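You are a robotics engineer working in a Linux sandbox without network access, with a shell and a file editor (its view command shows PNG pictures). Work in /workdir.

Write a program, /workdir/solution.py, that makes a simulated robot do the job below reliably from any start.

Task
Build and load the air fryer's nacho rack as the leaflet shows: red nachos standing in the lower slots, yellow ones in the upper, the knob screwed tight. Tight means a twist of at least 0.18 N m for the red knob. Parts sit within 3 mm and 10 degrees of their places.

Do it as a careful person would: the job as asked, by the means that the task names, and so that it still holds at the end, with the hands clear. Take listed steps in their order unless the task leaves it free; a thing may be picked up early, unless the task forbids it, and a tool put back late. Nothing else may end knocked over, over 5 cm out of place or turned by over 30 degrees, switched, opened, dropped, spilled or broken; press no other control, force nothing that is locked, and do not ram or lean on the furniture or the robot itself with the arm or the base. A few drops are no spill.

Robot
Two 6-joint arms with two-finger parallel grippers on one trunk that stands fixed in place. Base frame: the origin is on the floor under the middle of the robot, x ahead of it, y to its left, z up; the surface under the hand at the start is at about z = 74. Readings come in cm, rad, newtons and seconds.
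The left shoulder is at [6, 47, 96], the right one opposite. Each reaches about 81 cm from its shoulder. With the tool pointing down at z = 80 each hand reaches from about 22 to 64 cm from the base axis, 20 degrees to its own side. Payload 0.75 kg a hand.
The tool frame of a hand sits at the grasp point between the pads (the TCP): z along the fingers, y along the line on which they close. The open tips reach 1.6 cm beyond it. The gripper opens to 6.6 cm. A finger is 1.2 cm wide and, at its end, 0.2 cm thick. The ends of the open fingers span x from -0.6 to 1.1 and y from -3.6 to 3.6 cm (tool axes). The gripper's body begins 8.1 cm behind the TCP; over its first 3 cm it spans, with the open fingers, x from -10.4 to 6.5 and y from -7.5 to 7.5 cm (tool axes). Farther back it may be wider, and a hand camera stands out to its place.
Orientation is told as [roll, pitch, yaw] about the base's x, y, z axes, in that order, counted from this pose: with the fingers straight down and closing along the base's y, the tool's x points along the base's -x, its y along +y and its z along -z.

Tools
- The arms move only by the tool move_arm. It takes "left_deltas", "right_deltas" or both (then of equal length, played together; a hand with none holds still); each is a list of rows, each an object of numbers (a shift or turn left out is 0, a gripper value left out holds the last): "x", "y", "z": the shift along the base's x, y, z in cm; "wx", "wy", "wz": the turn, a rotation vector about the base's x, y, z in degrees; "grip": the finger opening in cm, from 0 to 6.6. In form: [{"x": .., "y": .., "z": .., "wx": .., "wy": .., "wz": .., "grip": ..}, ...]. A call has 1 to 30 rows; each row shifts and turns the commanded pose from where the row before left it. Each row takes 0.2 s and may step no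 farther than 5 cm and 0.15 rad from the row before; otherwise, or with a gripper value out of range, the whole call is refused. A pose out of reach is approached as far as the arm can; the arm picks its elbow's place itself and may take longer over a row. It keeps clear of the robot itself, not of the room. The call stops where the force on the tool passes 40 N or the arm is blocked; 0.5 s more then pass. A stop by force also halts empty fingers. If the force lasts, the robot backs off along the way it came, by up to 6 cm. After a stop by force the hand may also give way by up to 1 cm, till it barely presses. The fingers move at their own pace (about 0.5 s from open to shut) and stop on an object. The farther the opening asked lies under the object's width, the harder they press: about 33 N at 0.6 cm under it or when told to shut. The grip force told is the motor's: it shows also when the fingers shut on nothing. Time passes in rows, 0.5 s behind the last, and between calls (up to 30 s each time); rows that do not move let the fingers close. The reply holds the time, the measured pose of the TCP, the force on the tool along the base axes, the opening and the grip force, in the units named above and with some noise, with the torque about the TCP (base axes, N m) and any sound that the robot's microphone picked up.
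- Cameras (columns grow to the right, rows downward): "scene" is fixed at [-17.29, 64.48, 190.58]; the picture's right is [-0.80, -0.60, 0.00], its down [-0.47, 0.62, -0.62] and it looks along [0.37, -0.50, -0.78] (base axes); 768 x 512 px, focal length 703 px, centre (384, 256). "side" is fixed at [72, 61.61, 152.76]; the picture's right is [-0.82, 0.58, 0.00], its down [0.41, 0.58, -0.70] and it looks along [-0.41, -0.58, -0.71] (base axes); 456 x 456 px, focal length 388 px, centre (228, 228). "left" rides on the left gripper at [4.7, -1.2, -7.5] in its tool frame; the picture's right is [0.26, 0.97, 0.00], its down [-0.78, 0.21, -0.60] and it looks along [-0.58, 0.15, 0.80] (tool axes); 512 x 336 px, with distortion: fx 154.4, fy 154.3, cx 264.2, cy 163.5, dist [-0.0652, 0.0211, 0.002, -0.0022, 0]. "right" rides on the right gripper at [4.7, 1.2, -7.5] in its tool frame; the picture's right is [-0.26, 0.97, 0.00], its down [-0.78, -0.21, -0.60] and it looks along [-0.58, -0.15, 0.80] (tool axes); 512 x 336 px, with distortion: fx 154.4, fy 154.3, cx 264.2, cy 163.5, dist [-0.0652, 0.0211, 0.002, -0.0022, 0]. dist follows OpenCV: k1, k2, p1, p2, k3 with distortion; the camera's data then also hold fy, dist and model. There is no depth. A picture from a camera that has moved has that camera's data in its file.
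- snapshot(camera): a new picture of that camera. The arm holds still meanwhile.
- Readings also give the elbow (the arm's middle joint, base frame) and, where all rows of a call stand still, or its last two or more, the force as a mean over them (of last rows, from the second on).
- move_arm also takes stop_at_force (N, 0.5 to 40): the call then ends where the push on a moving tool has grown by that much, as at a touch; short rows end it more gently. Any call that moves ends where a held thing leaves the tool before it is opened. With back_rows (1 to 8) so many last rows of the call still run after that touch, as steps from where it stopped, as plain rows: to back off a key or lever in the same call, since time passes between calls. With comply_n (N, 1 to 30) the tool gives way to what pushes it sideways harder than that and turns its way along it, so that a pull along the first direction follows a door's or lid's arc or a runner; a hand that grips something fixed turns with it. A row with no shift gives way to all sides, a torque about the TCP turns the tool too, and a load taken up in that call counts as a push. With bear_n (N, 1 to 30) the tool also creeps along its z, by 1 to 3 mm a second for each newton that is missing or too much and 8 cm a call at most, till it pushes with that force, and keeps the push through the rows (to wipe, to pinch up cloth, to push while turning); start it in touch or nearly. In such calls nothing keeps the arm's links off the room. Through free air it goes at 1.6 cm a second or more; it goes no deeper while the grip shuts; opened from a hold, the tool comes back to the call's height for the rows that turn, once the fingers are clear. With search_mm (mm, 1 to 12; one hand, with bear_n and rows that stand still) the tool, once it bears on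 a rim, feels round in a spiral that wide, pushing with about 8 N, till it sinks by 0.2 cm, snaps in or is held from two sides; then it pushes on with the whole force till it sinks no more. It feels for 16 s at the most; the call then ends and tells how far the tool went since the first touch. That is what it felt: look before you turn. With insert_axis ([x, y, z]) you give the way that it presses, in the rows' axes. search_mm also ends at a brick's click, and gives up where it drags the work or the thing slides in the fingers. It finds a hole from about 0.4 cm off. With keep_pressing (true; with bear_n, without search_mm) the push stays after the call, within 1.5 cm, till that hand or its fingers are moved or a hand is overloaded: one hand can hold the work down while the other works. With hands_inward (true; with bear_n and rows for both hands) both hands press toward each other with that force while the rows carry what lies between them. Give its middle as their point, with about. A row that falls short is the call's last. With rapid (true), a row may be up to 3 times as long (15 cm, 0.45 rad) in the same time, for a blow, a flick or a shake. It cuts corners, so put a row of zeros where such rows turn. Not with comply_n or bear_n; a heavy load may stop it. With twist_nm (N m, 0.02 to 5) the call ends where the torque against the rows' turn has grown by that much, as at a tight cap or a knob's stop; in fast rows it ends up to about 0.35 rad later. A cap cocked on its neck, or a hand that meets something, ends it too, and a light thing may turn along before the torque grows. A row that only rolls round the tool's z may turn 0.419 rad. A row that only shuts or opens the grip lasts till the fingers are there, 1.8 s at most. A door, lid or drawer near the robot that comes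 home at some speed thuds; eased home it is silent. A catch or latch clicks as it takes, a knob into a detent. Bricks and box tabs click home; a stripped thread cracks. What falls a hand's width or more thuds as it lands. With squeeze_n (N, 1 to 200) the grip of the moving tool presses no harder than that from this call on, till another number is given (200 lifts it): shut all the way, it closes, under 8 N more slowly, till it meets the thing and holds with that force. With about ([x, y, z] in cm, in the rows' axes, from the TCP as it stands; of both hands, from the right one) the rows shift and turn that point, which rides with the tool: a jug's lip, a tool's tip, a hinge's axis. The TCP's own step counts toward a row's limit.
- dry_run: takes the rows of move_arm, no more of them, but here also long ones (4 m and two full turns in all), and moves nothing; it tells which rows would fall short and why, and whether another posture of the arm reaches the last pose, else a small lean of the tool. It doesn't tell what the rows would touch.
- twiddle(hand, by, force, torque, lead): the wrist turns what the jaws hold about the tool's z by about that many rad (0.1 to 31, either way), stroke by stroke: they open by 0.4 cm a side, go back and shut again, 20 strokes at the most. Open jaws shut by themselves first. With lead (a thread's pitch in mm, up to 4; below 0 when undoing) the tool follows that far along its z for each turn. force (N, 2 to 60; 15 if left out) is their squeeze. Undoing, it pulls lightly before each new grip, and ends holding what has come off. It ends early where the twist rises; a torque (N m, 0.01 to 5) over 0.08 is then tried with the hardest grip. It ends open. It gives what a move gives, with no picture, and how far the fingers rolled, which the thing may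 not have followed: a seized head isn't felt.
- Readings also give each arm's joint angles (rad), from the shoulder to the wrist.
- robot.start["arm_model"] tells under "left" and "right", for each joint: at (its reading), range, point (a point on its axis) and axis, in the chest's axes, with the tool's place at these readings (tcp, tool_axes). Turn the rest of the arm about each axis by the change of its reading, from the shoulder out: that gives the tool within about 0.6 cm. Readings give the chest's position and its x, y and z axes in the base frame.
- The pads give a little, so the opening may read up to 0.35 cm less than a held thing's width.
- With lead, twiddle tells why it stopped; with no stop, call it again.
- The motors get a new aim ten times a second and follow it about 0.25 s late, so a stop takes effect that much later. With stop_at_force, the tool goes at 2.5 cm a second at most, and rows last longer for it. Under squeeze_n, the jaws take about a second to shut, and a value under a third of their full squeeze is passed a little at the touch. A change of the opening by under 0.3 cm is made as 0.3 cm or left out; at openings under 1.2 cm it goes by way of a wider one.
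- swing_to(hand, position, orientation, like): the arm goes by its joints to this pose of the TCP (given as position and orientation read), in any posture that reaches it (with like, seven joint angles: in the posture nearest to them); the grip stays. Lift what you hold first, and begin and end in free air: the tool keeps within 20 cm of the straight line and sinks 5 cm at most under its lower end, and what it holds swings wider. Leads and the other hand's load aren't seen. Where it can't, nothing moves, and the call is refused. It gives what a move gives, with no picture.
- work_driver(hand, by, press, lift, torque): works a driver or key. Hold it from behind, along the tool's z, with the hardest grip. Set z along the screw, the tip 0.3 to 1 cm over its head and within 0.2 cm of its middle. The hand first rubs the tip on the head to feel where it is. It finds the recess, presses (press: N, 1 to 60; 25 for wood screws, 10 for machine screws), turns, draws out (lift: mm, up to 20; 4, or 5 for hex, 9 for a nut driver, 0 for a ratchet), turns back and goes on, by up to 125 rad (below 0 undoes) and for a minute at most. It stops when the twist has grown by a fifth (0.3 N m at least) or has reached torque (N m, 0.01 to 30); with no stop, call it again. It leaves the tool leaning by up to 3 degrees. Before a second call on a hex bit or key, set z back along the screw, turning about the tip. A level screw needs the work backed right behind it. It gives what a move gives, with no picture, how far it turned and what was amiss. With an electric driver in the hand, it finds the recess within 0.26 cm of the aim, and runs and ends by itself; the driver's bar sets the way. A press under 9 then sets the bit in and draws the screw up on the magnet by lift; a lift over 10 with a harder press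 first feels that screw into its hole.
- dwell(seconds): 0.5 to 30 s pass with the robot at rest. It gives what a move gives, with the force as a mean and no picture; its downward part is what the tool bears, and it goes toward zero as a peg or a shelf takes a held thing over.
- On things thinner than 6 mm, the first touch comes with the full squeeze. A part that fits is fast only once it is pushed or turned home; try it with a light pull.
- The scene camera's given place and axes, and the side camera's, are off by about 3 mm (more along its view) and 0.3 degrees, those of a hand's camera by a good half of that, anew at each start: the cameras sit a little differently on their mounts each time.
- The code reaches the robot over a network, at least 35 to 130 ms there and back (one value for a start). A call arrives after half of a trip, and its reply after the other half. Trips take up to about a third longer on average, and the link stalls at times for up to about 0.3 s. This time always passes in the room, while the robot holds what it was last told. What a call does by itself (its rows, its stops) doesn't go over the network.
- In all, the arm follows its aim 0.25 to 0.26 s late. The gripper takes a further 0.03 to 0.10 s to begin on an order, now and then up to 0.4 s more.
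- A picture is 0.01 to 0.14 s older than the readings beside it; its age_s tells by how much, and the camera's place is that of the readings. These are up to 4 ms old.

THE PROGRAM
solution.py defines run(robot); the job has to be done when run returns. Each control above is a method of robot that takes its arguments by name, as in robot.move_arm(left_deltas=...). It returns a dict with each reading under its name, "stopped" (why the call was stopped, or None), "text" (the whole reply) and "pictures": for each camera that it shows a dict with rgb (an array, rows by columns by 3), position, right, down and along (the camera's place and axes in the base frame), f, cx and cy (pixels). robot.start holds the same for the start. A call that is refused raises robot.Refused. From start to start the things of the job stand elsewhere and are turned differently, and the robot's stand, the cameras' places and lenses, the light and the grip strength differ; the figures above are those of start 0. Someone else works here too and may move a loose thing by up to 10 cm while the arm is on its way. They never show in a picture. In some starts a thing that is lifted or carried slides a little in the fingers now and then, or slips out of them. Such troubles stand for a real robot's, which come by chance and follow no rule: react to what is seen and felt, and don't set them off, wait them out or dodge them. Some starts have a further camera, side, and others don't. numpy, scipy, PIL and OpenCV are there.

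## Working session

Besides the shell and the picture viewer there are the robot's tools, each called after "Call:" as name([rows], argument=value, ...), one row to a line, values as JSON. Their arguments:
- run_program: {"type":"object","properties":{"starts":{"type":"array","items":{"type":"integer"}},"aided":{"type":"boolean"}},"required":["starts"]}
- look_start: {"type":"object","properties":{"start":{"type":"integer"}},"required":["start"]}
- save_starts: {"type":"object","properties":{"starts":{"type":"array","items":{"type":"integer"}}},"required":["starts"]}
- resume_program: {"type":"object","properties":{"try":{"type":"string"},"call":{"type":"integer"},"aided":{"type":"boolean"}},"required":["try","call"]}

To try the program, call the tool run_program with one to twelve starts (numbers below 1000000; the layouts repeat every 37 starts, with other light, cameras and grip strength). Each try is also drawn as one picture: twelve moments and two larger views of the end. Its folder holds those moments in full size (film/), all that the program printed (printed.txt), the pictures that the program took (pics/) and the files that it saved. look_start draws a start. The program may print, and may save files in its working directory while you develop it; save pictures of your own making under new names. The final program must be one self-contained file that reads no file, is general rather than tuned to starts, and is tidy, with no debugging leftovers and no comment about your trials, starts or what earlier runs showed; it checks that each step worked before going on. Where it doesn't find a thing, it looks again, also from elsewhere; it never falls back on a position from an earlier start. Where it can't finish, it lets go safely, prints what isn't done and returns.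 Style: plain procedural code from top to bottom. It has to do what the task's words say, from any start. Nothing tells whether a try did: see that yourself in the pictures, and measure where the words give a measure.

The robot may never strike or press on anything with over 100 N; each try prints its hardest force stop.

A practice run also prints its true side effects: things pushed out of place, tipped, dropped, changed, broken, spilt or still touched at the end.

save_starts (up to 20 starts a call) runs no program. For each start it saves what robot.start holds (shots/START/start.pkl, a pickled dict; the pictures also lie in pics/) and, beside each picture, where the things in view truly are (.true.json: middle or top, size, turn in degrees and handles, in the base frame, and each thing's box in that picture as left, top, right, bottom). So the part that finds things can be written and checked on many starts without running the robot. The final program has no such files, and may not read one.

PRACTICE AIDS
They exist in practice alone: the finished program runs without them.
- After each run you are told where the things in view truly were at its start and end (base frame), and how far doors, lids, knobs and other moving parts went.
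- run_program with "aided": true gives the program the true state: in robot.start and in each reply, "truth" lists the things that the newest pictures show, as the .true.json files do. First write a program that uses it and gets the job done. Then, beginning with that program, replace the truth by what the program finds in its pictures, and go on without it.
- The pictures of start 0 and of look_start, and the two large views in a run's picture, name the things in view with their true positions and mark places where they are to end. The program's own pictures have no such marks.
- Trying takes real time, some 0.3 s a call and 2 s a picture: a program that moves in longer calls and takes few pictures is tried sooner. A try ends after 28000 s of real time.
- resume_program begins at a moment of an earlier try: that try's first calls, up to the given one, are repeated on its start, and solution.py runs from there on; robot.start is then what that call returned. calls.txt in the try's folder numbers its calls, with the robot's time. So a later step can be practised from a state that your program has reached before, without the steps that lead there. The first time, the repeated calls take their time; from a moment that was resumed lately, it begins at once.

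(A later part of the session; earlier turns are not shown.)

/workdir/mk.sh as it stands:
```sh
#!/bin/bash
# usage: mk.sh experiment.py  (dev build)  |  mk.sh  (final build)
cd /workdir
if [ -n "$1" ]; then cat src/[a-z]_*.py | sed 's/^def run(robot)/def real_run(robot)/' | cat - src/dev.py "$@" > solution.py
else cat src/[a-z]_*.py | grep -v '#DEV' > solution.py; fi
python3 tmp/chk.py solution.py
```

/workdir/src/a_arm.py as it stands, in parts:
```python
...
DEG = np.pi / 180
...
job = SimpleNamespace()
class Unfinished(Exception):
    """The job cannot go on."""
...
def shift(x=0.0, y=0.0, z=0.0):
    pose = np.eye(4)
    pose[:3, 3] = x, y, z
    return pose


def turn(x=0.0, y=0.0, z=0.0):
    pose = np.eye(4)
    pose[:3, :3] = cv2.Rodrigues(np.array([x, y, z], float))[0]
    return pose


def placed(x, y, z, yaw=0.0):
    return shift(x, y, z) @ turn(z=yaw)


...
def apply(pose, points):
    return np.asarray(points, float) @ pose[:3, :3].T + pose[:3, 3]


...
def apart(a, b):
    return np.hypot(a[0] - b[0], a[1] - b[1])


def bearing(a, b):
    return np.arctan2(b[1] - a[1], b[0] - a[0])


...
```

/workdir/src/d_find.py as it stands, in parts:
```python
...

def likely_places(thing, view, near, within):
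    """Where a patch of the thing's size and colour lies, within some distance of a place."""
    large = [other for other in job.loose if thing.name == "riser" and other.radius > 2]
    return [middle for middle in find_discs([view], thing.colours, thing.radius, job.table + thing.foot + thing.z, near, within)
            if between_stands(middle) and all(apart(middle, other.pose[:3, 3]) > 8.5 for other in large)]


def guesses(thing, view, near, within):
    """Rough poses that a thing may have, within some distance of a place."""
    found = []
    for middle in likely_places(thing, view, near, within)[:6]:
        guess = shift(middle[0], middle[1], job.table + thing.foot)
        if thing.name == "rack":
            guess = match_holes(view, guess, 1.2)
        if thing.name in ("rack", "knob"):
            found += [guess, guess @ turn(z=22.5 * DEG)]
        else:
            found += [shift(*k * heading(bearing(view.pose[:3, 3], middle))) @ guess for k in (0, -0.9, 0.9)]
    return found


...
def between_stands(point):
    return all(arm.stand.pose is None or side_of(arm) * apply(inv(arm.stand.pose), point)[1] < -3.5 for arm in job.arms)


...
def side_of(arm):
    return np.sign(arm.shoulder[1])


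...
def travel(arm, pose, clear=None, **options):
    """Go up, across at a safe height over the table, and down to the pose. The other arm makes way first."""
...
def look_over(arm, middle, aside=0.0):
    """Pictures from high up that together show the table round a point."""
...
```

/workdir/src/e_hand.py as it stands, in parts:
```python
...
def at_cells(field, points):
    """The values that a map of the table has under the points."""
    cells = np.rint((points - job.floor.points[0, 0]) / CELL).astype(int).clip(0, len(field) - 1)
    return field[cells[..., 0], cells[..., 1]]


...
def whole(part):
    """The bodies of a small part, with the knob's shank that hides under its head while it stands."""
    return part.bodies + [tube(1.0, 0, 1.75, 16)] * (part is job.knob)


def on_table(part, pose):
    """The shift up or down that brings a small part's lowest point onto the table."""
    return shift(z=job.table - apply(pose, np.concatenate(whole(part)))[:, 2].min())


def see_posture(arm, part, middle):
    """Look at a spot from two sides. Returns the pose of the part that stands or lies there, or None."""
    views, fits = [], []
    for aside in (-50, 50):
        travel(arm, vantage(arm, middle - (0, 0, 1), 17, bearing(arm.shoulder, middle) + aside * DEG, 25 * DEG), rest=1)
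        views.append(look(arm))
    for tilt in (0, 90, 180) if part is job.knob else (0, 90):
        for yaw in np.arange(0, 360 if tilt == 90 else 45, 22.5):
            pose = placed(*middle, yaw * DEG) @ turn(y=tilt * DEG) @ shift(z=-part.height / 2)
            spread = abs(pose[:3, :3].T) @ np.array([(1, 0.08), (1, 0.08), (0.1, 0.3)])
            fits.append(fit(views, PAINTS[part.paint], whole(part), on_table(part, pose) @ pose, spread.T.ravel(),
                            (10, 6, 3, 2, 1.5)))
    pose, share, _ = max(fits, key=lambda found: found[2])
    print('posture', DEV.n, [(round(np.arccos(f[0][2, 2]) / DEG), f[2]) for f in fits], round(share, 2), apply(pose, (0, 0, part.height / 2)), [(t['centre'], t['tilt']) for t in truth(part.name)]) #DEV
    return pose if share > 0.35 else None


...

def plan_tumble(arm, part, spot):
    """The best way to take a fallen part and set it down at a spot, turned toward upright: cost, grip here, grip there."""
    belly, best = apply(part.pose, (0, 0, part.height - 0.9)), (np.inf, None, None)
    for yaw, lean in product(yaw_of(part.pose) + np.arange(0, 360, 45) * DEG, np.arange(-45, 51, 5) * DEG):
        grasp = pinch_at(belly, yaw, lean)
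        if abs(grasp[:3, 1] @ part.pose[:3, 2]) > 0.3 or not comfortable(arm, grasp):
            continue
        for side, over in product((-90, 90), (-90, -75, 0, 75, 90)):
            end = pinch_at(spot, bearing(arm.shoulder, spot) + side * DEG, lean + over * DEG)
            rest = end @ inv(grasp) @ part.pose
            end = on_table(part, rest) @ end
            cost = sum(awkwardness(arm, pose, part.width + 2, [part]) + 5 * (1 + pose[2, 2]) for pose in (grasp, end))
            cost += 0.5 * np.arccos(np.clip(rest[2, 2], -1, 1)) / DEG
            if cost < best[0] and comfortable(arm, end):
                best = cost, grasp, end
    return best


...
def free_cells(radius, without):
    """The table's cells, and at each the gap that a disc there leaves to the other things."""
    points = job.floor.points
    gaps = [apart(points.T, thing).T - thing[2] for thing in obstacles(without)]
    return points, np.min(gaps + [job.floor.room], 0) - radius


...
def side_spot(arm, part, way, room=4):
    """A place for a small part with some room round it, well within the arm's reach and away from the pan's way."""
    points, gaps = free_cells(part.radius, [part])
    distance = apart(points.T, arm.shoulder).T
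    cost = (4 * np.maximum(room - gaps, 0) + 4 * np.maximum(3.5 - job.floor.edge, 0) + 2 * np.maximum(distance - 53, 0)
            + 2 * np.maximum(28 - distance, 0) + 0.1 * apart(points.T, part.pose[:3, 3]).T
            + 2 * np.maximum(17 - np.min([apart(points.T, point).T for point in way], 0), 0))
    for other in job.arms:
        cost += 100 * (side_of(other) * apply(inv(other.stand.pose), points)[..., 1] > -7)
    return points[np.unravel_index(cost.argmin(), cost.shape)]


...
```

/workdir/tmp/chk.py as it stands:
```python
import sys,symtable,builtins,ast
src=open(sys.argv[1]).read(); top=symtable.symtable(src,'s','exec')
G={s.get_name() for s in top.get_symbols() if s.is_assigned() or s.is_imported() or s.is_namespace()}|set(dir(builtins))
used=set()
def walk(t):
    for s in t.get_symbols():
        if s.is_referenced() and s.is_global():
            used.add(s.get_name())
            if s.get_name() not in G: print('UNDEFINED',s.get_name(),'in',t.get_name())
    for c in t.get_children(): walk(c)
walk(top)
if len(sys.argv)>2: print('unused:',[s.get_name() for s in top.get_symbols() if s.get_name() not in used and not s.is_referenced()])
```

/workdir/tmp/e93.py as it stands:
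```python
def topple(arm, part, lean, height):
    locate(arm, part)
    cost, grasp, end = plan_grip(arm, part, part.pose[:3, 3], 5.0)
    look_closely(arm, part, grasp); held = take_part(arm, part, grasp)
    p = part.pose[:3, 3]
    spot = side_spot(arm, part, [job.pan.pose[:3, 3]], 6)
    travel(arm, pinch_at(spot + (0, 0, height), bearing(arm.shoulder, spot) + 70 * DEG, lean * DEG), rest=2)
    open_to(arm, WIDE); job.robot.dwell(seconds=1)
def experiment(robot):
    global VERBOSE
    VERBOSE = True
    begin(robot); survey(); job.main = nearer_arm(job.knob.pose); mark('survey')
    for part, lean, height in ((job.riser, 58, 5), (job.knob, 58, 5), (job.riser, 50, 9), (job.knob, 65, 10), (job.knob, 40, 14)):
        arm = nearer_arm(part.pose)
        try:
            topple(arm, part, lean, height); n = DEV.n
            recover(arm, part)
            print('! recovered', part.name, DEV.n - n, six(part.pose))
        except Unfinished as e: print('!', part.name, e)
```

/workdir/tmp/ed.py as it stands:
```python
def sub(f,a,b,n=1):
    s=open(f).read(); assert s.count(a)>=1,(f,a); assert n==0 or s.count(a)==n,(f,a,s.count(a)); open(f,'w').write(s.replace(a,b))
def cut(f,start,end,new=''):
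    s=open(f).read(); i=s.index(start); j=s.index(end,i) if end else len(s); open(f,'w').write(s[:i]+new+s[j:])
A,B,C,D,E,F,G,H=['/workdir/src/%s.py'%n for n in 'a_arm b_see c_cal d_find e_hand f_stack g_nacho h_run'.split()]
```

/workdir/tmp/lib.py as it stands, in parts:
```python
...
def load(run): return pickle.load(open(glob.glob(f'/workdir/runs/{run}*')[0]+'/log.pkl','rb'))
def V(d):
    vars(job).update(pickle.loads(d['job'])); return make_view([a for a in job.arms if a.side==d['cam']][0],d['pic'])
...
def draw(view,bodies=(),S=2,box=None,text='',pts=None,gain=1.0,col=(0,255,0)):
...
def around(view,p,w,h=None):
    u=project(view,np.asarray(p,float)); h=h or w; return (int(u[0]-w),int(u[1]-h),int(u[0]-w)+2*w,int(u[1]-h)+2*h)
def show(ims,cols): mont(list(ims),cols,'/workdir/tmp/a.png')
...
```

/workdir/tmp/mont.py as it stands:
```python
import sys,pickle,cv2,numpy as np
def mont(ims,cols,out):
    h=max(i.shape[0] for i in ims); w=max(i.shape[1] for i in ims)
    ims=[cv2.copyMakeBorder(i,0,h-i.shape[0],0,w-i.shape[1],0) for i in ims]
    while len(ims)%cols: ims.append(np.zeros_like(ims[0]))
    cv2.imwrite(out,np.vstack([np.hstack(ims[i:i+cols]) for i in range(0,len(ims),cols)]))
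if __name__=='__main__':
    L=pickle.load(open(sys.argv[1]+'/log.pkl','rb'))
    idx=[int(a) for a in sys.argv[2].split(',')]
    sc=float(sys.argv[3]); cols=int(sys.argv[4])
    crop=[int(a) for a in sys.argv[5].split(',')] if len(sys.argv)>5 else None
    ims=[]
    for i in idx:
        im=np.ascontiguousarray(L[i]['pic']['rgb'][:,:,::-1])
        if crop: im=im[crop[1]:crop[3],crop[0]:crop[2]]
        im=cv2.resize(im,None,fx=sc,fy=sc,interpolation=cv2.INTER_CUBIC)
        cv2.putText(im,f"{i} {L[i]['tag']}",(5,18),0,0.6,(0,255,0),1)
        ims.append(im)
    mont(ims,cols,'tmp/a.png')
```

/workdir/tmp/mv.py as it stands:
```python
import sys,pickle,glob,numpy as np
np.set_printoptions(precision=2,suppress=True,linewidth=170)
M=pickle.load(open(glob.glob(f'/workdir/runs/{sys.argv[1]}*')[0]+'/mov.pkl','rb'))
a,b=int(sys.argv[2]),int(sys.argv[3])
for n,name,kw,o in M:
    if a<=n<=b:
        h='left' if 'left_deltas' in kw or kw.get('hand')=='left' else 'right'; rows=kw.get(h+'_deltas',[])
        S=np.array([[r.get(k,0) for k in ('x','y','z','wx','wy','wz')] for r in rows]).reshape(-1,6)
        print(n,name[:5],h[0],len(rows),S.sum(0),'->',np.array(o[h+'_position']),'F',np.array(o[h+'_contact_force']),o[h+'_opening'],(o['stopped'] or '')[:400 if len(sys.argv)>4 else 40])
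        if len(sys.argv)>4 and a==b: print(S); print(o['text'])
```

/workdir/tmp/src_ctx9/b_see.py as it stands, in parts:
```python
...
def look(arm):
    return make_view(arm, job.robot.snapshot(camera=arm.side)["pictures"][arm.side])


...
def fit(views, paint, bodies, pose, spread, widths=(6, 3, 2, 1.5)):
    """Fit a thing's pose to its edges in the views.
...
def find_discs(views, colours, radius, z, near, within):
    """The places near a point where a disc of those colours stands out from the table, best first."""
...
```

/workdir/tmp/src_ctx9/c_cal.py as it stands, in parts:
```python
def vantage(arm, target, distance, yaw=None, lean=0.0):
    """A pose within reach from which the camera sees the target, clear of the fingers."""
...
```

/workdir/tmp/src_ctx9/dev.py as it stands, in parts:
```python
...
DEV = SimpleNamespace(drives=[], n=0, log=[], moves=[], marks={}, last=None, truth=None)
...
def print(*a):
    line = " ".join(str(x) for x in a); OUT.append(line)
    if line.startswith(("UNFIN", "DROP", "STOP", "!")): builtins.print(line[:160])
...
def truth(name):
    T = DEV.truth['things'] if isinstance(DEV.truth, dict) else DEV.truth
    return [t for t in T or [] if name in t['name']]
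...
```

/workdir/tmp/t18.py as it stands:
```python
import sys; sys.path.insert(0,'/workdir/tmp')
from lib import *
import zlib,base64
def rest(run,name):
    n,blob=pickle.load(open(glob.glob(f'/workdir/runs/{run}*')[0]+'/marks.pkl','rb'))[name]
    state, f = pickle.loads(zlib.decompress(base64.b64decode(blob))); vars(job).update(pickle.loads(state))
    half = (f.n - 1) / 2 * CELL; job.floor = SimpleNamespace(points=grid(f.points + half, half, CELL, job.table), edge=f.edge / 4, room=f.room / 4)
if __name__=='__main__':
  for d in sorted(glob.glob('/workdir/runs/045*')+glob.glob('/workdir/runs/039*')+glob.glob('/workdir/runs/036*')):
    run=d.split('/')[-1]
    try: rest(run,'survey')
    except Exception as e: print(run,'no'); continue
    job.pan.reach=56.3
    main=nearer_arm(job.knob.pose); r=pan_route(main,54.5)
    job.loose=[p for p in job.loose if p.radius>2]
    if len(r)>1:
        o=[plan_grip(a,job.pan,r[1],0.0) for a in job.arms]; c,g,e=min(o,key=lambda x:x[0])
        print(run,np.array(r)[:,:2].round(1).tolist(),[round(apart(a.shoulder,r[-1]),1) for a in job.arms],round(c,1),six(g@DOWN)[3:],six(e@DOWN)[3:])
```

View /workdir/tmp/a.png

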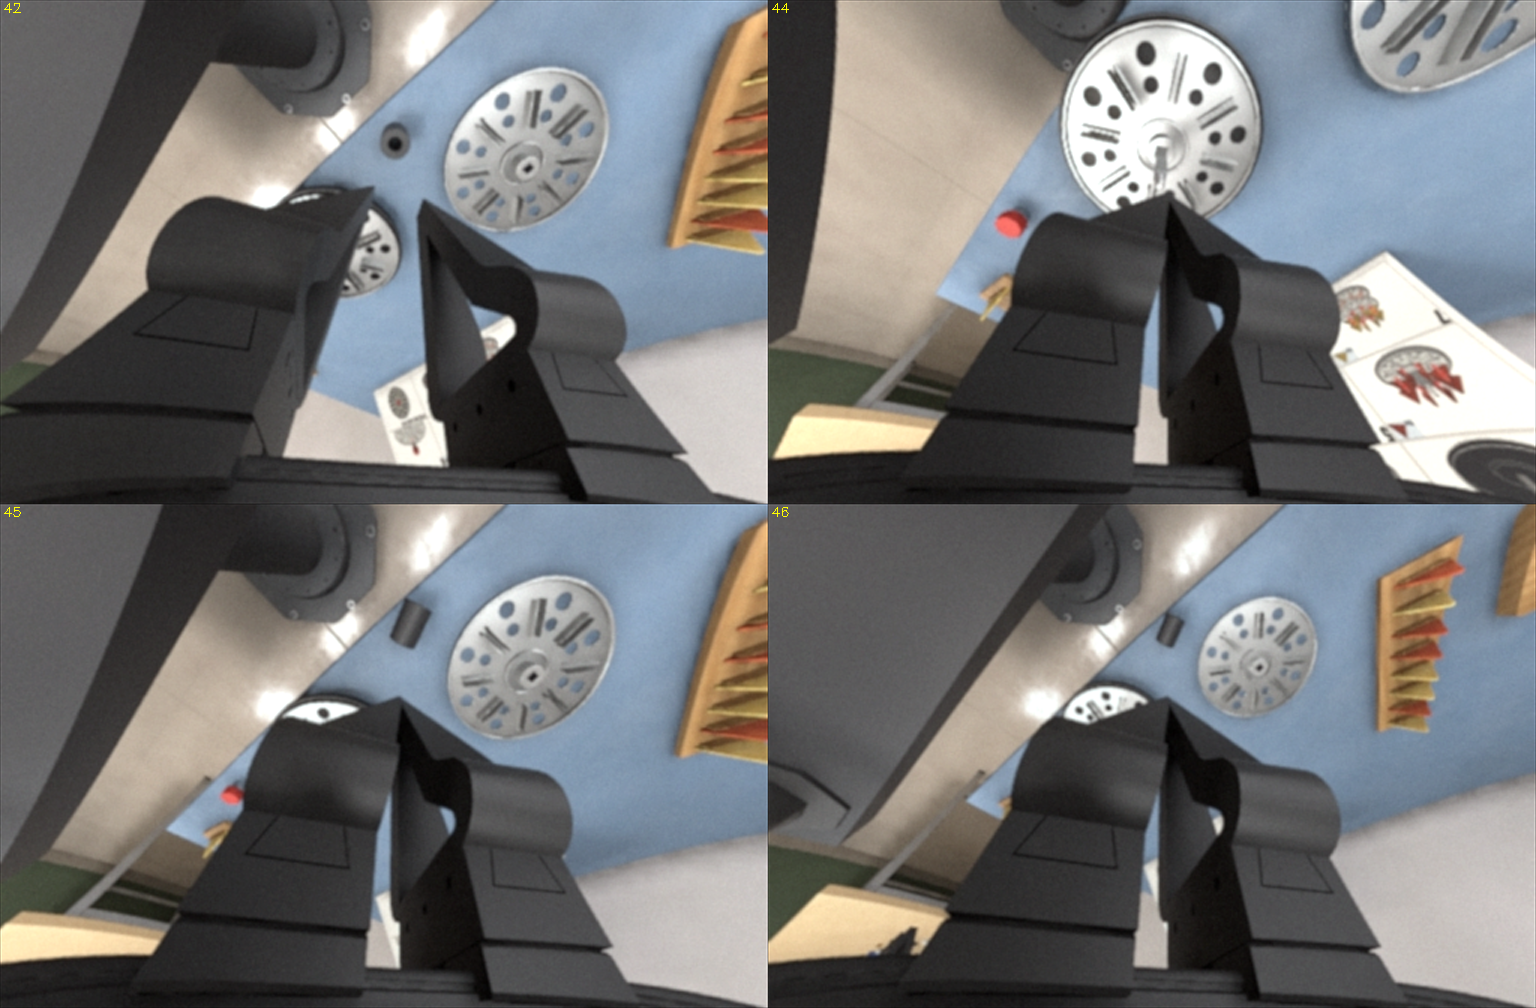

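```bash
cd /workdir && python3 - <<'E'
import sys; sys.path.insert(0,'tmp')
from lib import *
ims=[]
for r,ns in (('046_start3',(66,67,68,69,80,81,108,109,110,111,113)),('046_start13',(74,75,76,101,102,103,104,140,141,142,143,145,196,198))):
  L=load(r)
  for i,d in enumerate(L):
    if d['n'] in ns:
        ims.append(draw(V(d),S=0.9,text='%s %d %s'%(r[-2:],d['n'],d['tag'][:10])))
show(ims[:15],3)
E
```

```text
(no output)
```

View /workdir/tmp/a.png

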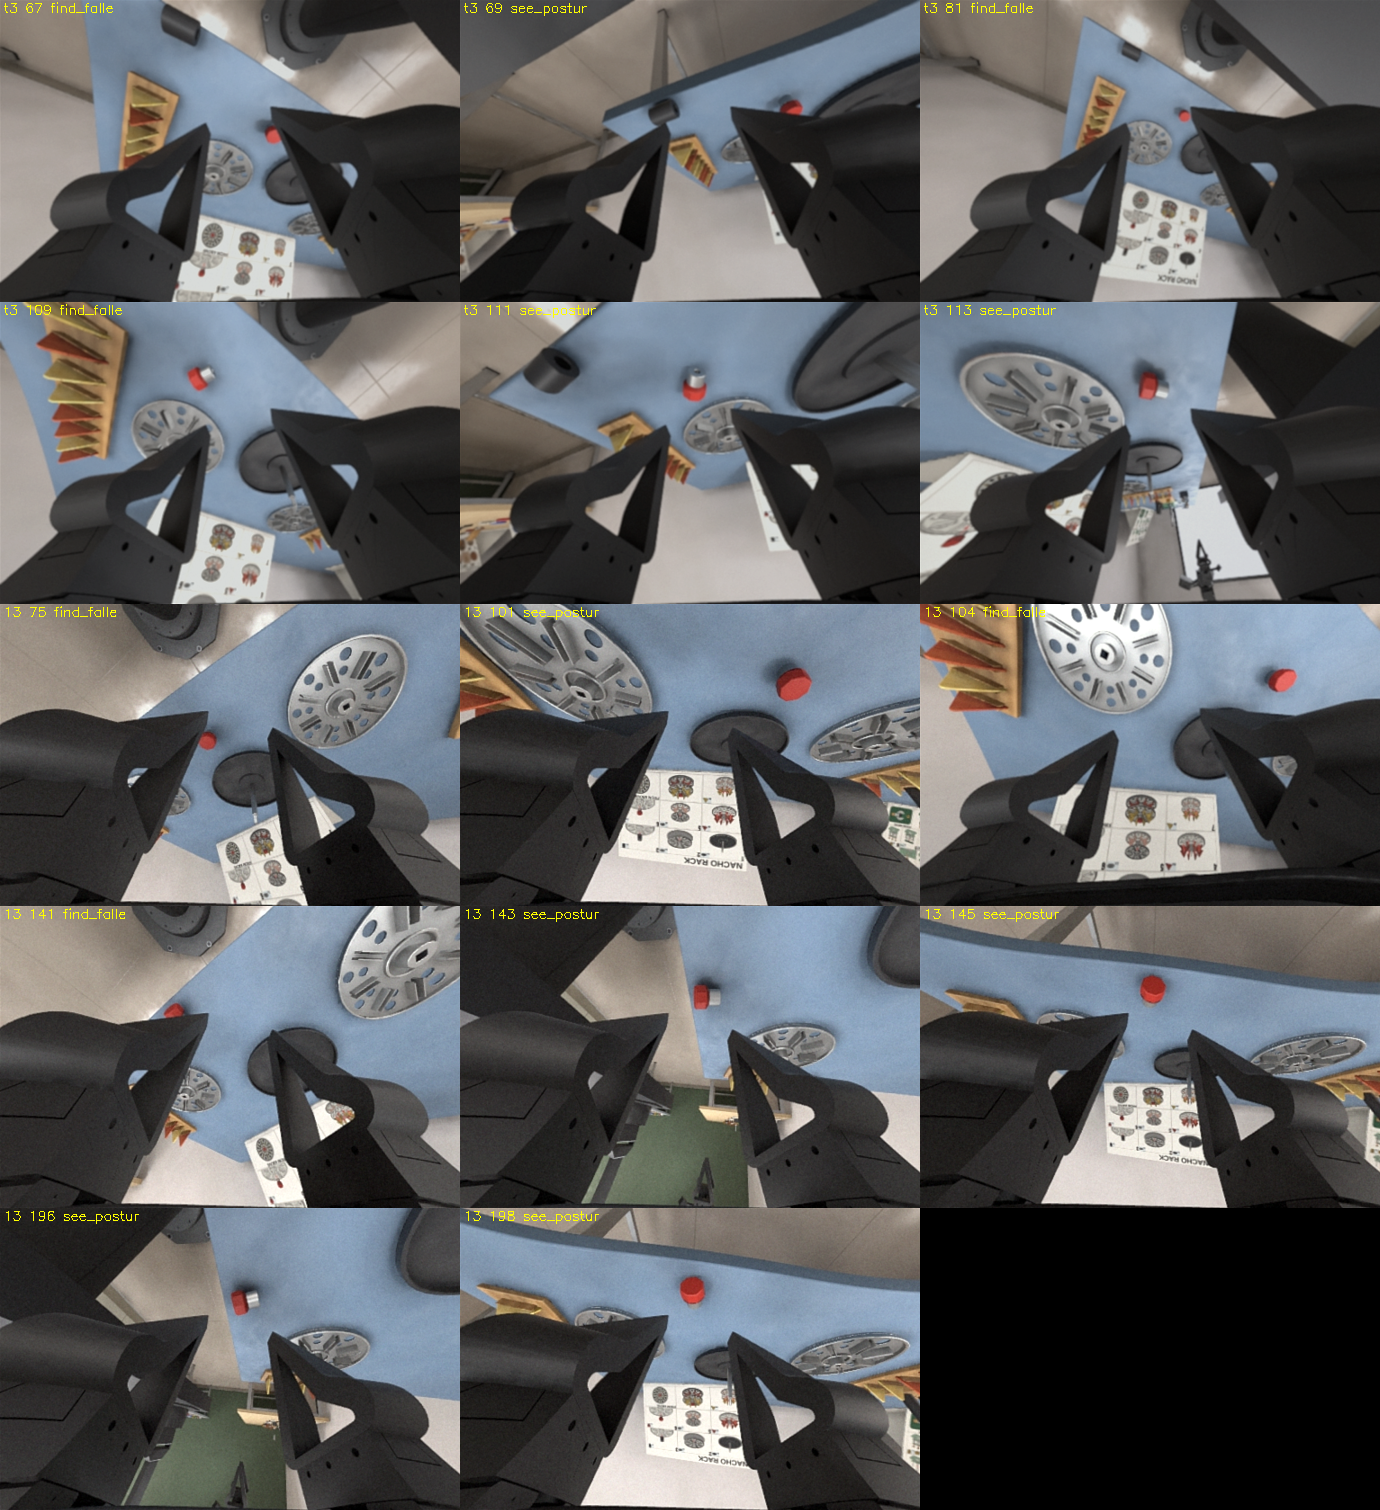

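```bash
cd /workdir && cat > tmp/t19.py <<'E'
import sys; sys.path.insert(0,'tmp')
from lib import *
ims=[]
for r,ns,mid in (('046_start3',(111,113),(36.84,-19.98,75.4)),('046_start13',(143,145),(35.7,-3.4,75.3)),('046_start13',(196,198),(36.3,-3.6,75.3))):
    L=load(r); views=[V(d) for d in L if d['n'] in ns]; part=job.knob; fits=[]
    for tilt in (0,90,180):
        for yaw in np.arange(0, 360 if tilt == 90 else 45, 22.5):
            pose = placed(*mid, yaw * DEG) @ turn(y=tilt * DEG) @ shift(z=-part.height / 2)
            spread = abs(pose[:3, :3].T) @ np.array([(1, 0.08), (1, 0.08), (0.1, 0.3)])
            fits.append(fit(views, wood_paint, whole(part), on_table(part, pose) @ pose, spread.T.ravel(), (10, 6, 3, 2, 1.5)))
    pose,share,c=max(fits,key=lambda f:f[2]); print([(round(np.arccos(f[0][2, 2]) / DEG), f[2]) for f in fits],share)
    for v in views: ims.append(draw(v,[apply(pose,b) for b in whole(part)],S=6,box=around(v,mid,32)))
show(ims,3)
E
python3 tmp/t19.py
```

```text
[(5, 25), (8, 24), (91, 29), (91, 25), (91, 9), (88, 15), (91, 11), (89, 19), (89, 23), (86, 26), (91, 29), (86, 18), (88, 15), (94, 15), (87, 27), (89, 40), (87, 42), (88, 52), (179, 10), (175, 16)] 0.40310077519379844
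[(1, 18), (4, 13), (94, 33), (94, 20), (92, 19), (88, 17), (88, 19), (89, 23), (86, 42), (86, 42), (89, 46), (90, 42), (86, 30), (90, 12), (94, 10), (92, 11), (92, 17), (91, 23), (177, 28), (176, 33)] 0.3770491803278688
[(4, 23), (2, 13), (93, 26), (94, 22), (89, 15), (88, 15), (88, 16), (91, 11), (87, 30), (84, 30), (87, 45), (86, 51), (86, 46), (89, 25), (93, 20), (90, 10), (93, 13), (91, 21), (177, 27), (175, 29)] 0.4146341463414634
```

View /workdir/tmp/a.png

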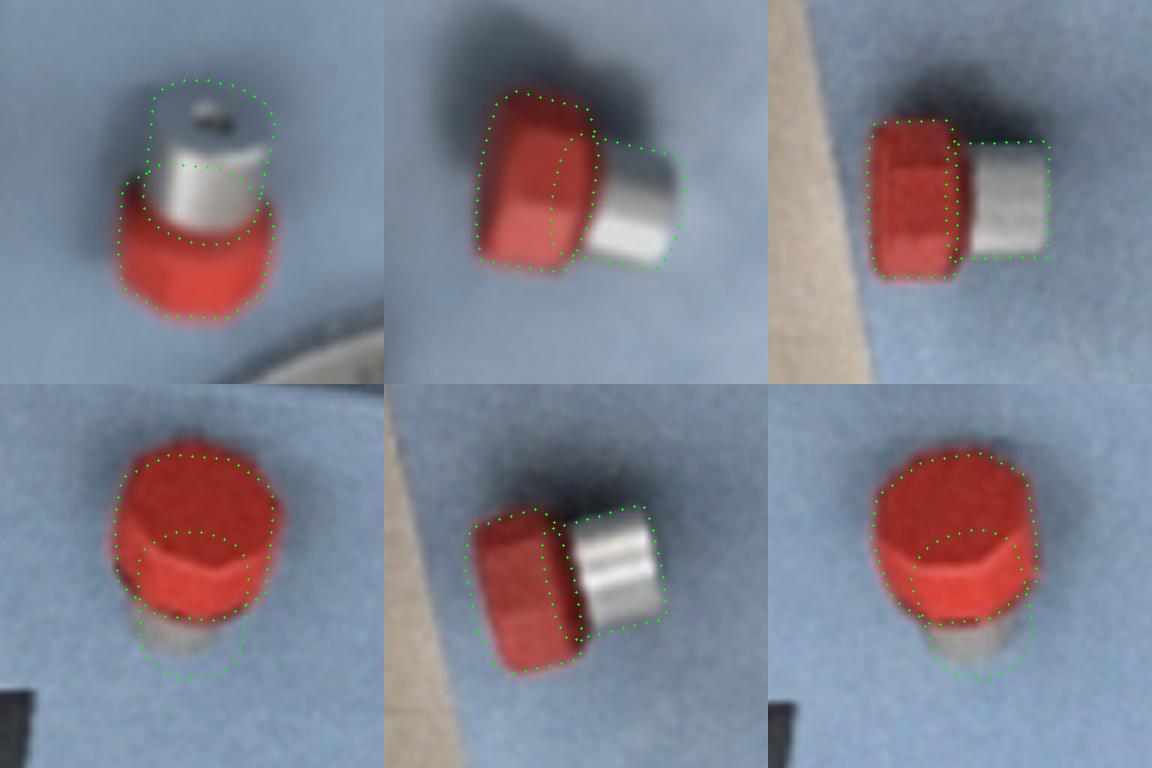

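```bash
cd /workdir && cat > tmp/p3.py <<'E'
import sys; sys.path.insert(0,'/workdir/tmp')
from ed import *
cut(D,'def likely_places','        if thing.name == "rack":\n            guess = match','''def guesses(thing, view, near, within):
    """Rough poses that a thing may have, within some distance of a place."""
    found, foot = [], job.table + thing.foot
    large = [other for other in job.loose if thing.name == "riser" and other.radius > 2]
    places = [middle for middle in find_discs([view], thing.colours, thing.radius, foot + thing.z, near, within)
              if between_stands(middle) and all(apart(middle, other.pose[:3, 3]) > 8.5 for other in large)]
    for middle in places[:6]:
        guess = shift(middle[0], middle[1], foot)
''')
cut(E,'    for tilt in (0, 90, 180) if','def plan_tumble','''    paint, tilts = (wood_paint, (0, 80, 180)) if part is job.knob else (black_paint, (0, 90))
    for tilt in tilts:
        for yaw in np.arange(0, 360 if tilt % 180 else 45, 22.5):
            pose = placed(*middle, yaw * DEG) @ turn(y=tilt * DEG) @ shift(z=-part.height / 2)
            spread = abs(pose[:3, :3].T) @ np.array([(1, 0.08), (1, 0.08), (0.1, 0.3)])
            fits.append(fit(views, paint, whole(part), on_table(part, pose) @ pose, spread.T.ravel(), (10, 6, 3, 2, 1.5)))
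    pose, _, count = max(fits, key=lambda found: found[2])
    print('posture', DEV.n, [(round(np.arccos(f[0][2, 2]) / DEG), f[2]) for f in fits], apply(pose, (0, 0, part.height / 2)), [(t['centre'], t['tilt']) for t in truth(part.name)]) #DEV
    return pose if count > 32 else None


def find_fallen(arm, part):
    """Look for a small part round its last place, in whichever posture it may rest."""
    last, gaps = part.pose[:3, 3], np.minimum(free_cells(0, [part])[1] + 1, job.floor.edge)
    for distance, within in ((22, 12), (36, 25), (None, 45)):
        if distance is None:
            views = look_over(arm, last)
        else:
            travel(arm, vantage(arm, last, distance), rest=1)
            views = [look(arm)]
        places = find_discs(views, part.colours, part.radius, job.table + 1.5, last, within)
        for middle in [middle for middle in places if at_cells(gaps, middle) > 0.3][:3]:
            pose = see_posture(arm, part, middle)
            if pose is not None:
                return pose
    raise Unfinished("the %s fell and was not found" % part.name)


''')
sub(E,'vantage(arm, middle - (0, 0, 1), 17,','vantage(arm, middle, 17,')
sub(E,'''    cost = (4 * np.maximum(room - gaps, 0) + 4 * np.maximum(3.5 - job.floor.edge, 0) + 2 * np.maximum(distance - 53, 0)
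            + 2 * np.maximum(28 - distance, 0) + 0.1 * apart(points.T, part.pose[:3, 3]).T
''','''    cost = (4 * np.maximum(room - gaps, 0) + 4 * np.maximum(3.5 - job.floor.edge, 0) + 0.4 * np.maximum(9 - job.floor.edge, 0)
            + 2 * np.maximum(distance - 53, 0) + 2 * np.maximum(28 - distance, 0) + 0.1 * apart(points.T, part.pose[:3, 3]).T
''')
sub('/workdir/tmp/e93.py','((job.riser, 58, 5), (job.knob, 58, 5), (job.riser, 50, 9), (job.knob, 65, 10), (job.knob, 40, 14))','((job.knob, 55, 3), (job.riser, 55, 2.6), (job.knob, 65, 9), (job.riser, 55, 3), (job.knob, 40, 12))')
sub('/workdir/tmp/e93.py','bearing(arm.shoulder, spot) + 70 * DEG','-side_of(arm) * (100 if height != 3 else 10) * DEG')
E
python3 tmp/p3.py; ./mk.sh tmp/e93.py
```

```text
(no output)
```

Call:
run_program(starts=[3,13], aided=true)

```text
start 3: the program ran to its end; ended at 323 s after 174 calls; force stops 0; side effects: nr riser on the floor; nr knob on the floor; picture: runs/047_start3/film.png
truly, at the start (base frame, cm): black drip pan middle [44.0, 0.7, 79.1], turned -90.0 degrees; round slotted rack middle [59.2, 21.0, 75.0], turned 100.0 degrees; round slotted rack middle [50.8, -19.1, 75.0], turned 85.0 degrees; black riser middle [30.7, -4.2, 75.8], turned -123.0 degrees; red chilli nacho middle [43.9, 36.4, 77.5], turned -91.0 degrees; red chilli nacho middle [50.1, 36.3, 77.5], turned -91.0 degrees; red chilli nacho middle [53.2, 36.2, 77.5], turned -91.0 degrees; red chilli nacho middle [62.5, 36.1, 77.5], turned -91.0 degrees; red chilli nacho middle [42.6, -34.0, 77.5], turned -92.0 degrees; red chilli nacho middle [51.9, -34.3, 77.5], turned -92.0 degrees; red chilli nacho middle [55.0, -34.4, 77.5], turned -92.0 degrees; red chilli nacho middle [61.1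, -34.6, 77.5], turned -92.0 degrees; yellow corn nacho middle [47.0, 36.3, 77.5], turned -91.0 degrees; yellow corn nacho middle [56.3, 36.2, 77.5], turned -91.0 degrees; yellow corn nacho middle [59.4, 36.2, 77.5], turned -91.0 degrees; yellow corn nacho middle [65.6, 36.1, 77.5], turned -91.0 degrees
truly, at the end (base frame, cm): black drip pan middle [44.0, 0.7, 79.1], turned -90.0 degrees; round slotted rack middle [59.2, 21.0, 75.0], turned 100.0 degrees; round slotted rack middle [50.8, -19.1, 75.0], turned 85.0 degrees; black riser middle [-29.2, -20.8, 1.4], turned -90.0 degrees; red chilli nacho middle [43.9, 36.4, 77.5], turned -91.0 degrees; red chilli nacho middle [50.1, 36.3, 77.5], turned -91.0 degrees; red chilli nacho middle [62.5, 36.1, 77.5], turned -91.0 degrees; red chilli nacho middle [42.6, -34.0, 77.5], turned -92.0 degrees; red chilli nacho middle [51.9, -34.3, 77.5], turned -92.0 degrees; red chilli nacho middle [55.0, -34.4, 77.5], turned -92.0 degrees; red chilli nacho middle [61.1, -34.6, 77.5], turned -92.0 degrees; yellow corn nacho middle [47.0, 36.3, 77.5], turned -91.0 degrees; yellow corn nacho middle [56.3, 36.2, 77.5], turned -91.0 degrees; yellow corn nacho middle [59.4, 36.2, 77.5], turned -91.0 degrees; yellow corn nacho middle [65.6, 36.1, 77.5], turned -91.0 degrees; yellow corn nacho middle [39.5, -33.9, 77.5], turned -92.0 degrees
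! knob the knob fell and was not found
! riser the riser fell and was not found
! knob the knob was not found
! riser the riser was not found
! knob the knob was not found

start 13: the program ran to its end; ended at 399 s after 211 calls; force stops 0; side effects: none; picture: runs/047_start13/film.png
truly, at the start (base frame, cm): black drip pan middle [57.0, 7.0, 79.1], turned -90.0 degrees; round slotted rack middle [47.9, 27.4, 75.0], turned -82.0 degrees; round slotted rack middle [54.9, -14.7, 75.0], turned 85.0 degrees; black riser middle [63.8, 21.3, 75.8], turned -77.0 degrees; red chilli nacho middle [41.2, 46.2, 77.5], turned -86.0 degrees; red chilli nacho middle [47.4, 46.6, 77.5], turned -86.0 degrees; red chilli nacho middle [50.5, 46.8, 77.5], turned -86.0 degrees; red chilli nacho middle [59.8, 47.4, 77.5], turned -86.0 degrees; red chilli nacho middle [45.1, -29.6, 77.5], turned -98.0 degrees; red chilli nacho middle [54.3, -30.9, 77.5], turned -98.0 degrees; red chilli nacho middle [57.3, -31.4, 77.5], turned -98.0 degrees; red chilli nacho middle [63.5, -32.2, 77.5], turned -98.0 degrees; yellow corn nacho middle [44.3, 46.4, 77.5], turned -86.0 degrees; yellow corn nacho middle [53.6, 47.0, 77.5], turned -86.0 degrees; yellow corn nacho middle [56.7, 47.2, 77.5], turned -86.0 degrees; yellow corn nacho middle [62.9, 47.6, 77.5], turned -86.0 degrees
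truly, at the end (base frame, cm): 
! knob the knob fell and was not found
! recovered riser 56 [35.24 -2.54 74.    0.    0.   13.7 ]
! knob the knob was not found
! recovered riser 26 [36.01 -3.13 74.    0.    0.   31.12]
! knob the knob was not found
```

```bash
cd /workdir && for s in 3 13; do grep -E "^(posture|tumble|!|MISS|STOP|POST|  took)" runs/047_start$s/out.txt | cut -c1-330; done; python3 - <<'E'
import sys; sys.path.insert(0,'tmp')
from lib import *
ims=[]
for r in ('047_start3','047_start13'):
  L=load(r); k=0
  for i,d in enumerate(L):
    if 'fallen' in d['tag'] or 'closely' in d['tag']:
        k+=1
        if k<9: ims.append(draw(V(d),S=0.75,text='%s %d %s'%(r[-2:],d['n'],d['tag'][:10])))
show(ims[:16],4)
E
```

```text
  took 2.69 [ 0.1 -0.2 -2.3 -0.1  0.3  0.2]
posture 69 [(3, 25), (5, 16), (81, 18), (79, 16), (82, 14), (81, 19), (80, 13), (77, 46), (76, 73), (77, 73), (77, 36), (75, 38), (75, 39), (82, 19), (79, 19), (79, 15), (76, 17), (82, 16), (179, 10), (174, 23)] [ 33.26 -15.82  75.33] []
tumble 69 8.6 [ 32.23 -15.24  76.3   -0.   -35.   -29.48] [ 31.19 -15.41  76.95  -0.    40.   140.5 ]
  took 2.58 [ 0.6  2.2 -0.4  0.5 -0.4 -0.1]
! knob the knob fell and was not found
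  took 2.58 [ 0.8 -0.  -1.1 -0.1 -0.4 -0.1]
posture 112 [(6, 33), (7, 29), (89, 18), (92, 14), (88, 16), (92, 83), (91, 82), (91, 81), (92, 86), (89, 19), (91, 16), (90, 18), (85, 13), (87, 86), (87, 85), (87, 91), (87, 86), (91, 17)] [ 32.54 -26.    75.41] [([33.0, -26.2, 75.4], 90)]
tumble 112 22.1 [ 32.72 -27.13  76.42   0.    15.   -81.37] [ 16.9  -21.06  77.39   0.   -60.   -24.58]
  took 2.58 [-0.1 -1.2 -1.5  0.2 -0.  -0.4]
posture 134 [(2, 10), (2, 7), (90, 3), (91, 4), (90, 7), (89, 6), (88, 8), (93, 14), (92, 13), (90, 4), (89, 4), (90, 6), (90, 4), (88, 5), (91, 7), (90, 12), (93, 15), (92, 6)] [35.62 -5.61 75.21] [([-29.2, -20.8, 1.4], 90)]
posture 144 [(1, 19), (2, 11), (92, 8), (95, 13), (89, 6), (91, 16), (90, 8), (93, 6), (91, 7), (91, 12), (88, 11), (91, 12), (89, 8), (91, 14), (91, 6), (90, 4), (89, 8), (89, 13)] [41.31 -7.08 75.77] [([-29.2, -20.8, 1.4], 90)]
! riser the riser fell and was not found
! knob the knob was not found
! riser the riser was not found
! knob the knob was not found
  took 2.7 [ 2.8 -0.  -2.2 -0.3 -0.1  0.1]
POSTURE 63 [ -60.53   49.57  104.05  109.16   42.53 -152.9 ]
! knob the knob fell and was not found
  took 2.57 [-3.5 -0.5 -4.5  0.2  0.8  0. ]
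posture 98 [(3, 35), (1, 35), (90, 15), (95, 17), (90, 86), (90, 87), (90, 84), (90, 87), (91, 20), (93, 20), (89, 19), (91, 16), (91, 89), (92, 89), (92, 87), (92, 90), (88, 18), (92, 24)] [37.6   5.34 75.23] [([38.1, 5.8, 75.4], 90)]
tumble 98 50.6 [  37.42    4.47   76.21    0.      0.   -101.19] [  36.18   -2.38   76.35    0.      0.   -148.56]
  took 2.59 [-0.9 -0.5 -1.7  0.3  0.1 -0.2]
posture 117 [(2, 23), (6, 20), (93, 93), (93, 93), (93, 93), (93, 94), (91, 23), (95, 13), (92, 18), (92, 25), (90, 97), (91, 96), (92, 96), (92, 96), (92, 23), (94, 17), (91, 22), (92, 22)] [38.13 -3.73 75.19] [([38.8, -3.3, 75.4], 90)]
posture 124 [(1, 17), (5, 21), (89, 75), (89, 77), (89, 78), (89, 75), (93, 19), (90, 23), (90, 17), (89, 16), (90, 77), (90, 76), (90, 80), (90, 78), (91, 21), (90, 22), (88, 22), (87, 20)] [38.28 -3.78 75.41] [([38.8, -3.3, 75.4], 90)]
tumble 124 13.4 [ 37.11  -4.52  76.28  -0.   -30.    32.26] [ 35.59  -2.78  77.63  -0.    45.   145.45]
  took 2.57 [ 1.5  2.6 -0.4  0.5 -0.2 -0.4]
POSTURE 141 [ 63.45  72.16  16.15 -16.57 107.26 -50.86]
POSTURE 141 [ 61.42  71.46  16.15 -11.02 106.88 -42.86]
posture 147 [(0, 72), (0, 74), (94, 36), (91, 31), (93, 16), (90, 28), (92, 31), (92, 25), (89, 15), (88, 31), (94, 35), (91, 30), (90, 14), (95, 28), (90, 29), (90, 23), (90, 16), (94, 35)] [35.25 -2.54 75.83] [([35.7, -2.1, 75.8], 180)]
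! recovered riser 56 [35.24 -2.54 74.    0.    0.   13.7 ]
! knob the knob was not found
  took 2.59 [ 0.7  0.6 -0.3  0.1  0.   0.3]
posture 181 [(1, 34), (3, 30), (89, 75), (89, 76), (87, 21), (89, 16), (87, 23), (92, 17), (92, 65), (91, 78), (91, 75), (91, 76), (83, 34), (93, 15), (90, 19), (89, 16), (89, 70), (89, 74)] [38.95 -6.74 75.33] [([39.5, -6.3, 75.4], 90)]
tumble 181 8.5 [ 37.36  -6.74  76.01  -0.   -45.     0.01] [ 35.59  -2.78  77.41  -0.    45.   145.45]
  took 2.61 [-0.8 -1.3 -1.9  0.1 -0.1  0. ]
POSTURE 194 [ 63.07  72.06  16.22 -16.29 107.12 -51.02]
POSTURE 194 [ 61.03  70.86  17.26 -10.75 106.23 -42.85]
posture 200 [(1, 71), (0, 74), (92, 24), (90, 28), (93, 20), (93, 32), (91, 35), (92, 33), (85, 23), (83, 29), (91, 28), (97, 26), (94, 17), (93, 29), (89, 37), (86, 33), (85, 26), (95, 33)] [36.02 -3.12 75.77] []
! recovered riser 26 [36.01 -3.13 74.    0.    0.   31.12]
! knob the knob was not found
```

View /workdir/tmp/a.png

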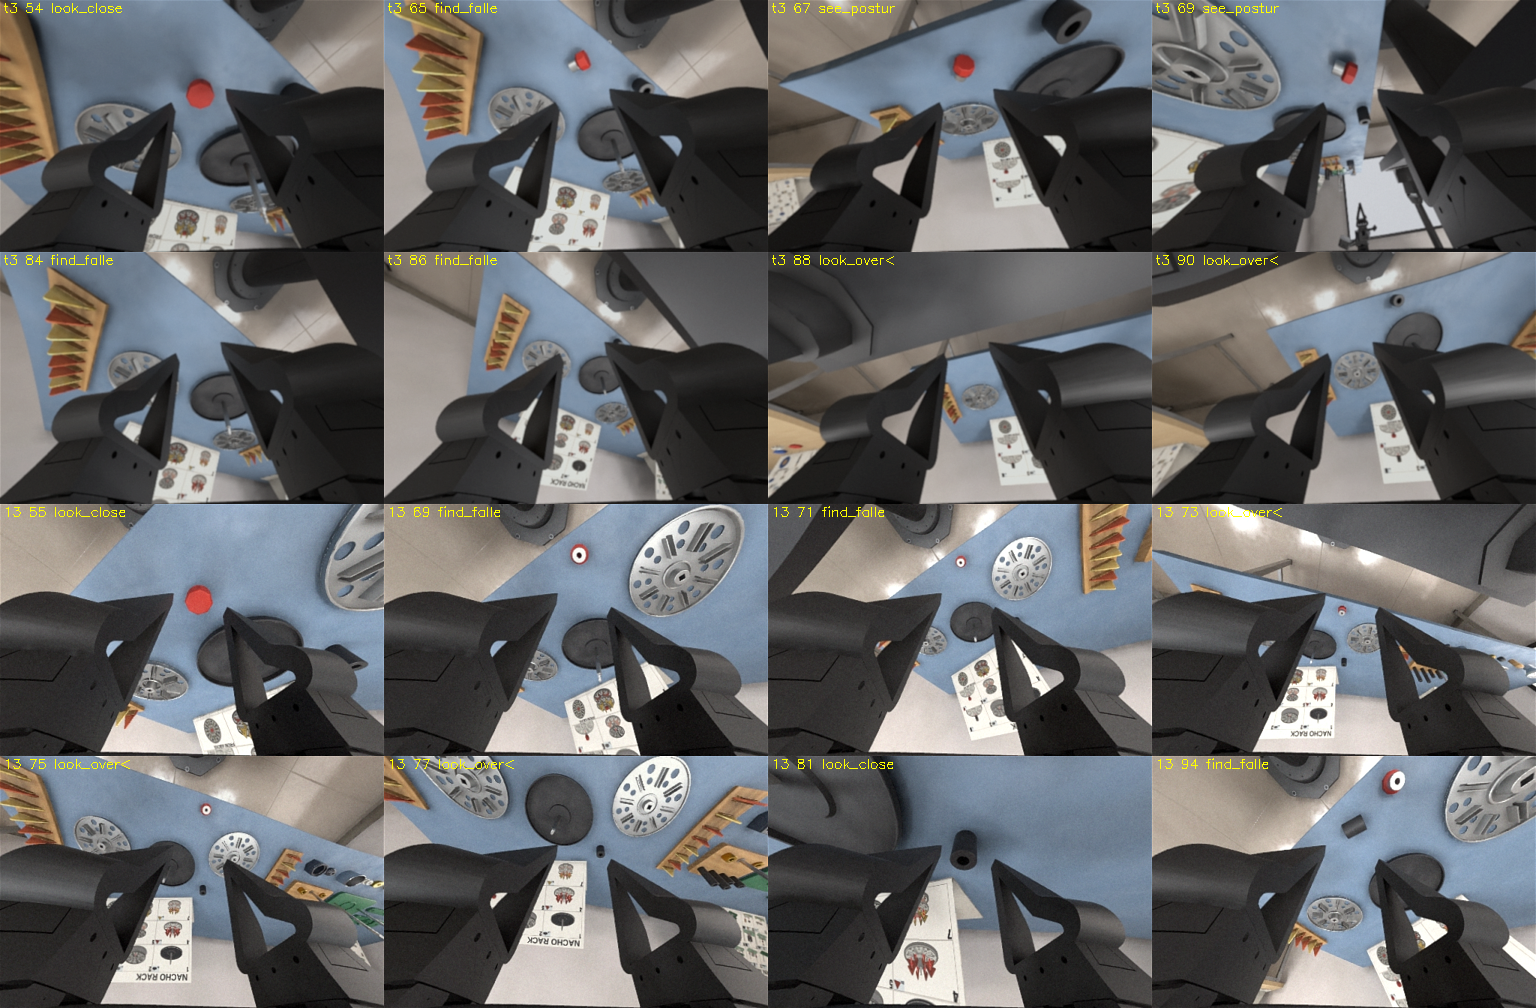

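```bash
cd /workdir && python3 tmp/mv.py 047_start3 70 84 | cut -c1-200; python3 - <<'E'
import sys; sys.path.insert(0,'tmp')
from t18 import *
rest('047_start3','survey')
for p in ((31.19,-15.41),(33,-15),(29,-15),(16.9,-21)): print(p,at_cells(job.floor.edge,np.r_[p,74]))
E
ls runs/047_start3/film
```

```text
70 move_ r 30 [  -3.01    5.14    3.82    7.48   -3.54 -127.3 ] -> [ 30.8  -13.97  87.75] F [ -3.7 -11.9   0.7] 4.68 
71 move_ r 5 [-0.16 -0.3  -9.44 -0.36  0.33  0.37] -> [ 30.73 -13.96  78.65] F [ 1.  -0.2  5.2] 4.68 
72 move_ r 2 [ 1.54 -0.99 -1.43  1.08 -0.27 -0.13] -> [ 32.11 -14.84  77.2 ] F [0.4 3.4 4.6] 4.68 
73 move_ r 1 [ 0.22  0.46 -0.39  0.6  -0.32 -0.1 ] -> [ 32.16 -14.94  76.58] F [-5.3 -8.9  5.6] 4.68 
74 move_ r 1 [-0.17  0.24 -0.46  0.23 -0.24  0.32] -> [ 32.19 -14.84  76.15] F [-2.1 -6.9  5.4] 4.68 
75 move_ r 1 [0 0 0 0 0 0] -> [ 32.14 -14.63  76.06] F [-3.3 -6.5  4.8] 2.69 
76 move_ r 1 [0 0 0 0 0 0] -> [ 32.19 -14.6   76.08] F [-1.4 -4.3  2.8] 2.58 
77 move_ r 30 [ -0.28  -0.5   14.47 -17.23  32.2  103.06] -> [ 31.86 -15.    90.42] F [ -8.7 -11.7  -2.2] 2.58 
78 move_ r 24 [ -0.73   0.08 -12.34 -27.11  -9.43  67.44] -> [ 31.23 -15.14  81.74] F [0.7 3.7 5.1] 2.58 
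79 move_ r 1 [-0.2  -0.28 -0.81 -0.01 -0.02  0.41] -> [ 31.19 -15.14  81.69] F [1.1 2.8 4.5] 2.58 
80 move_ r 1 [-0.    0.13 -0.6   0.64 -0.27  0.29] -> [ 31.17 -15.17  81.67] F [1.2 3.1 4.4] 2.58 
81 move_ r 1 [0 0 0 0 0 0] -> [ 31.18 -15.17  81.67] F [-1.3 -1.8 -0.2] 3.89 
82 move_ r 4 [-0.79  1.45  5.16  2.18 -0.7  -0.22] -> [ 30.28 -14.4   85.03] F [ 0.8 -1.6 -8.2] 3.89 
83 move_ r 26 [  1.51  -1.8    3.14  37.21   4.64 -90.3 ] -> [ 31.75 -15.52  88.46] F [ 8.3 10.2 -2.3] 3.89 
(31.19, -15.41) 3.0
(33, -15) 4.75
(29, -15) 0.75
(16.9, -21) 0.0
00_0s.png
01_21s.png
02_38s.png
03_56s.png
04_76s.png
05_95s.png
06_132s.png
07_161s.png
08_191s.png
09_235s.png
10_283s.png
11_323s.png
```

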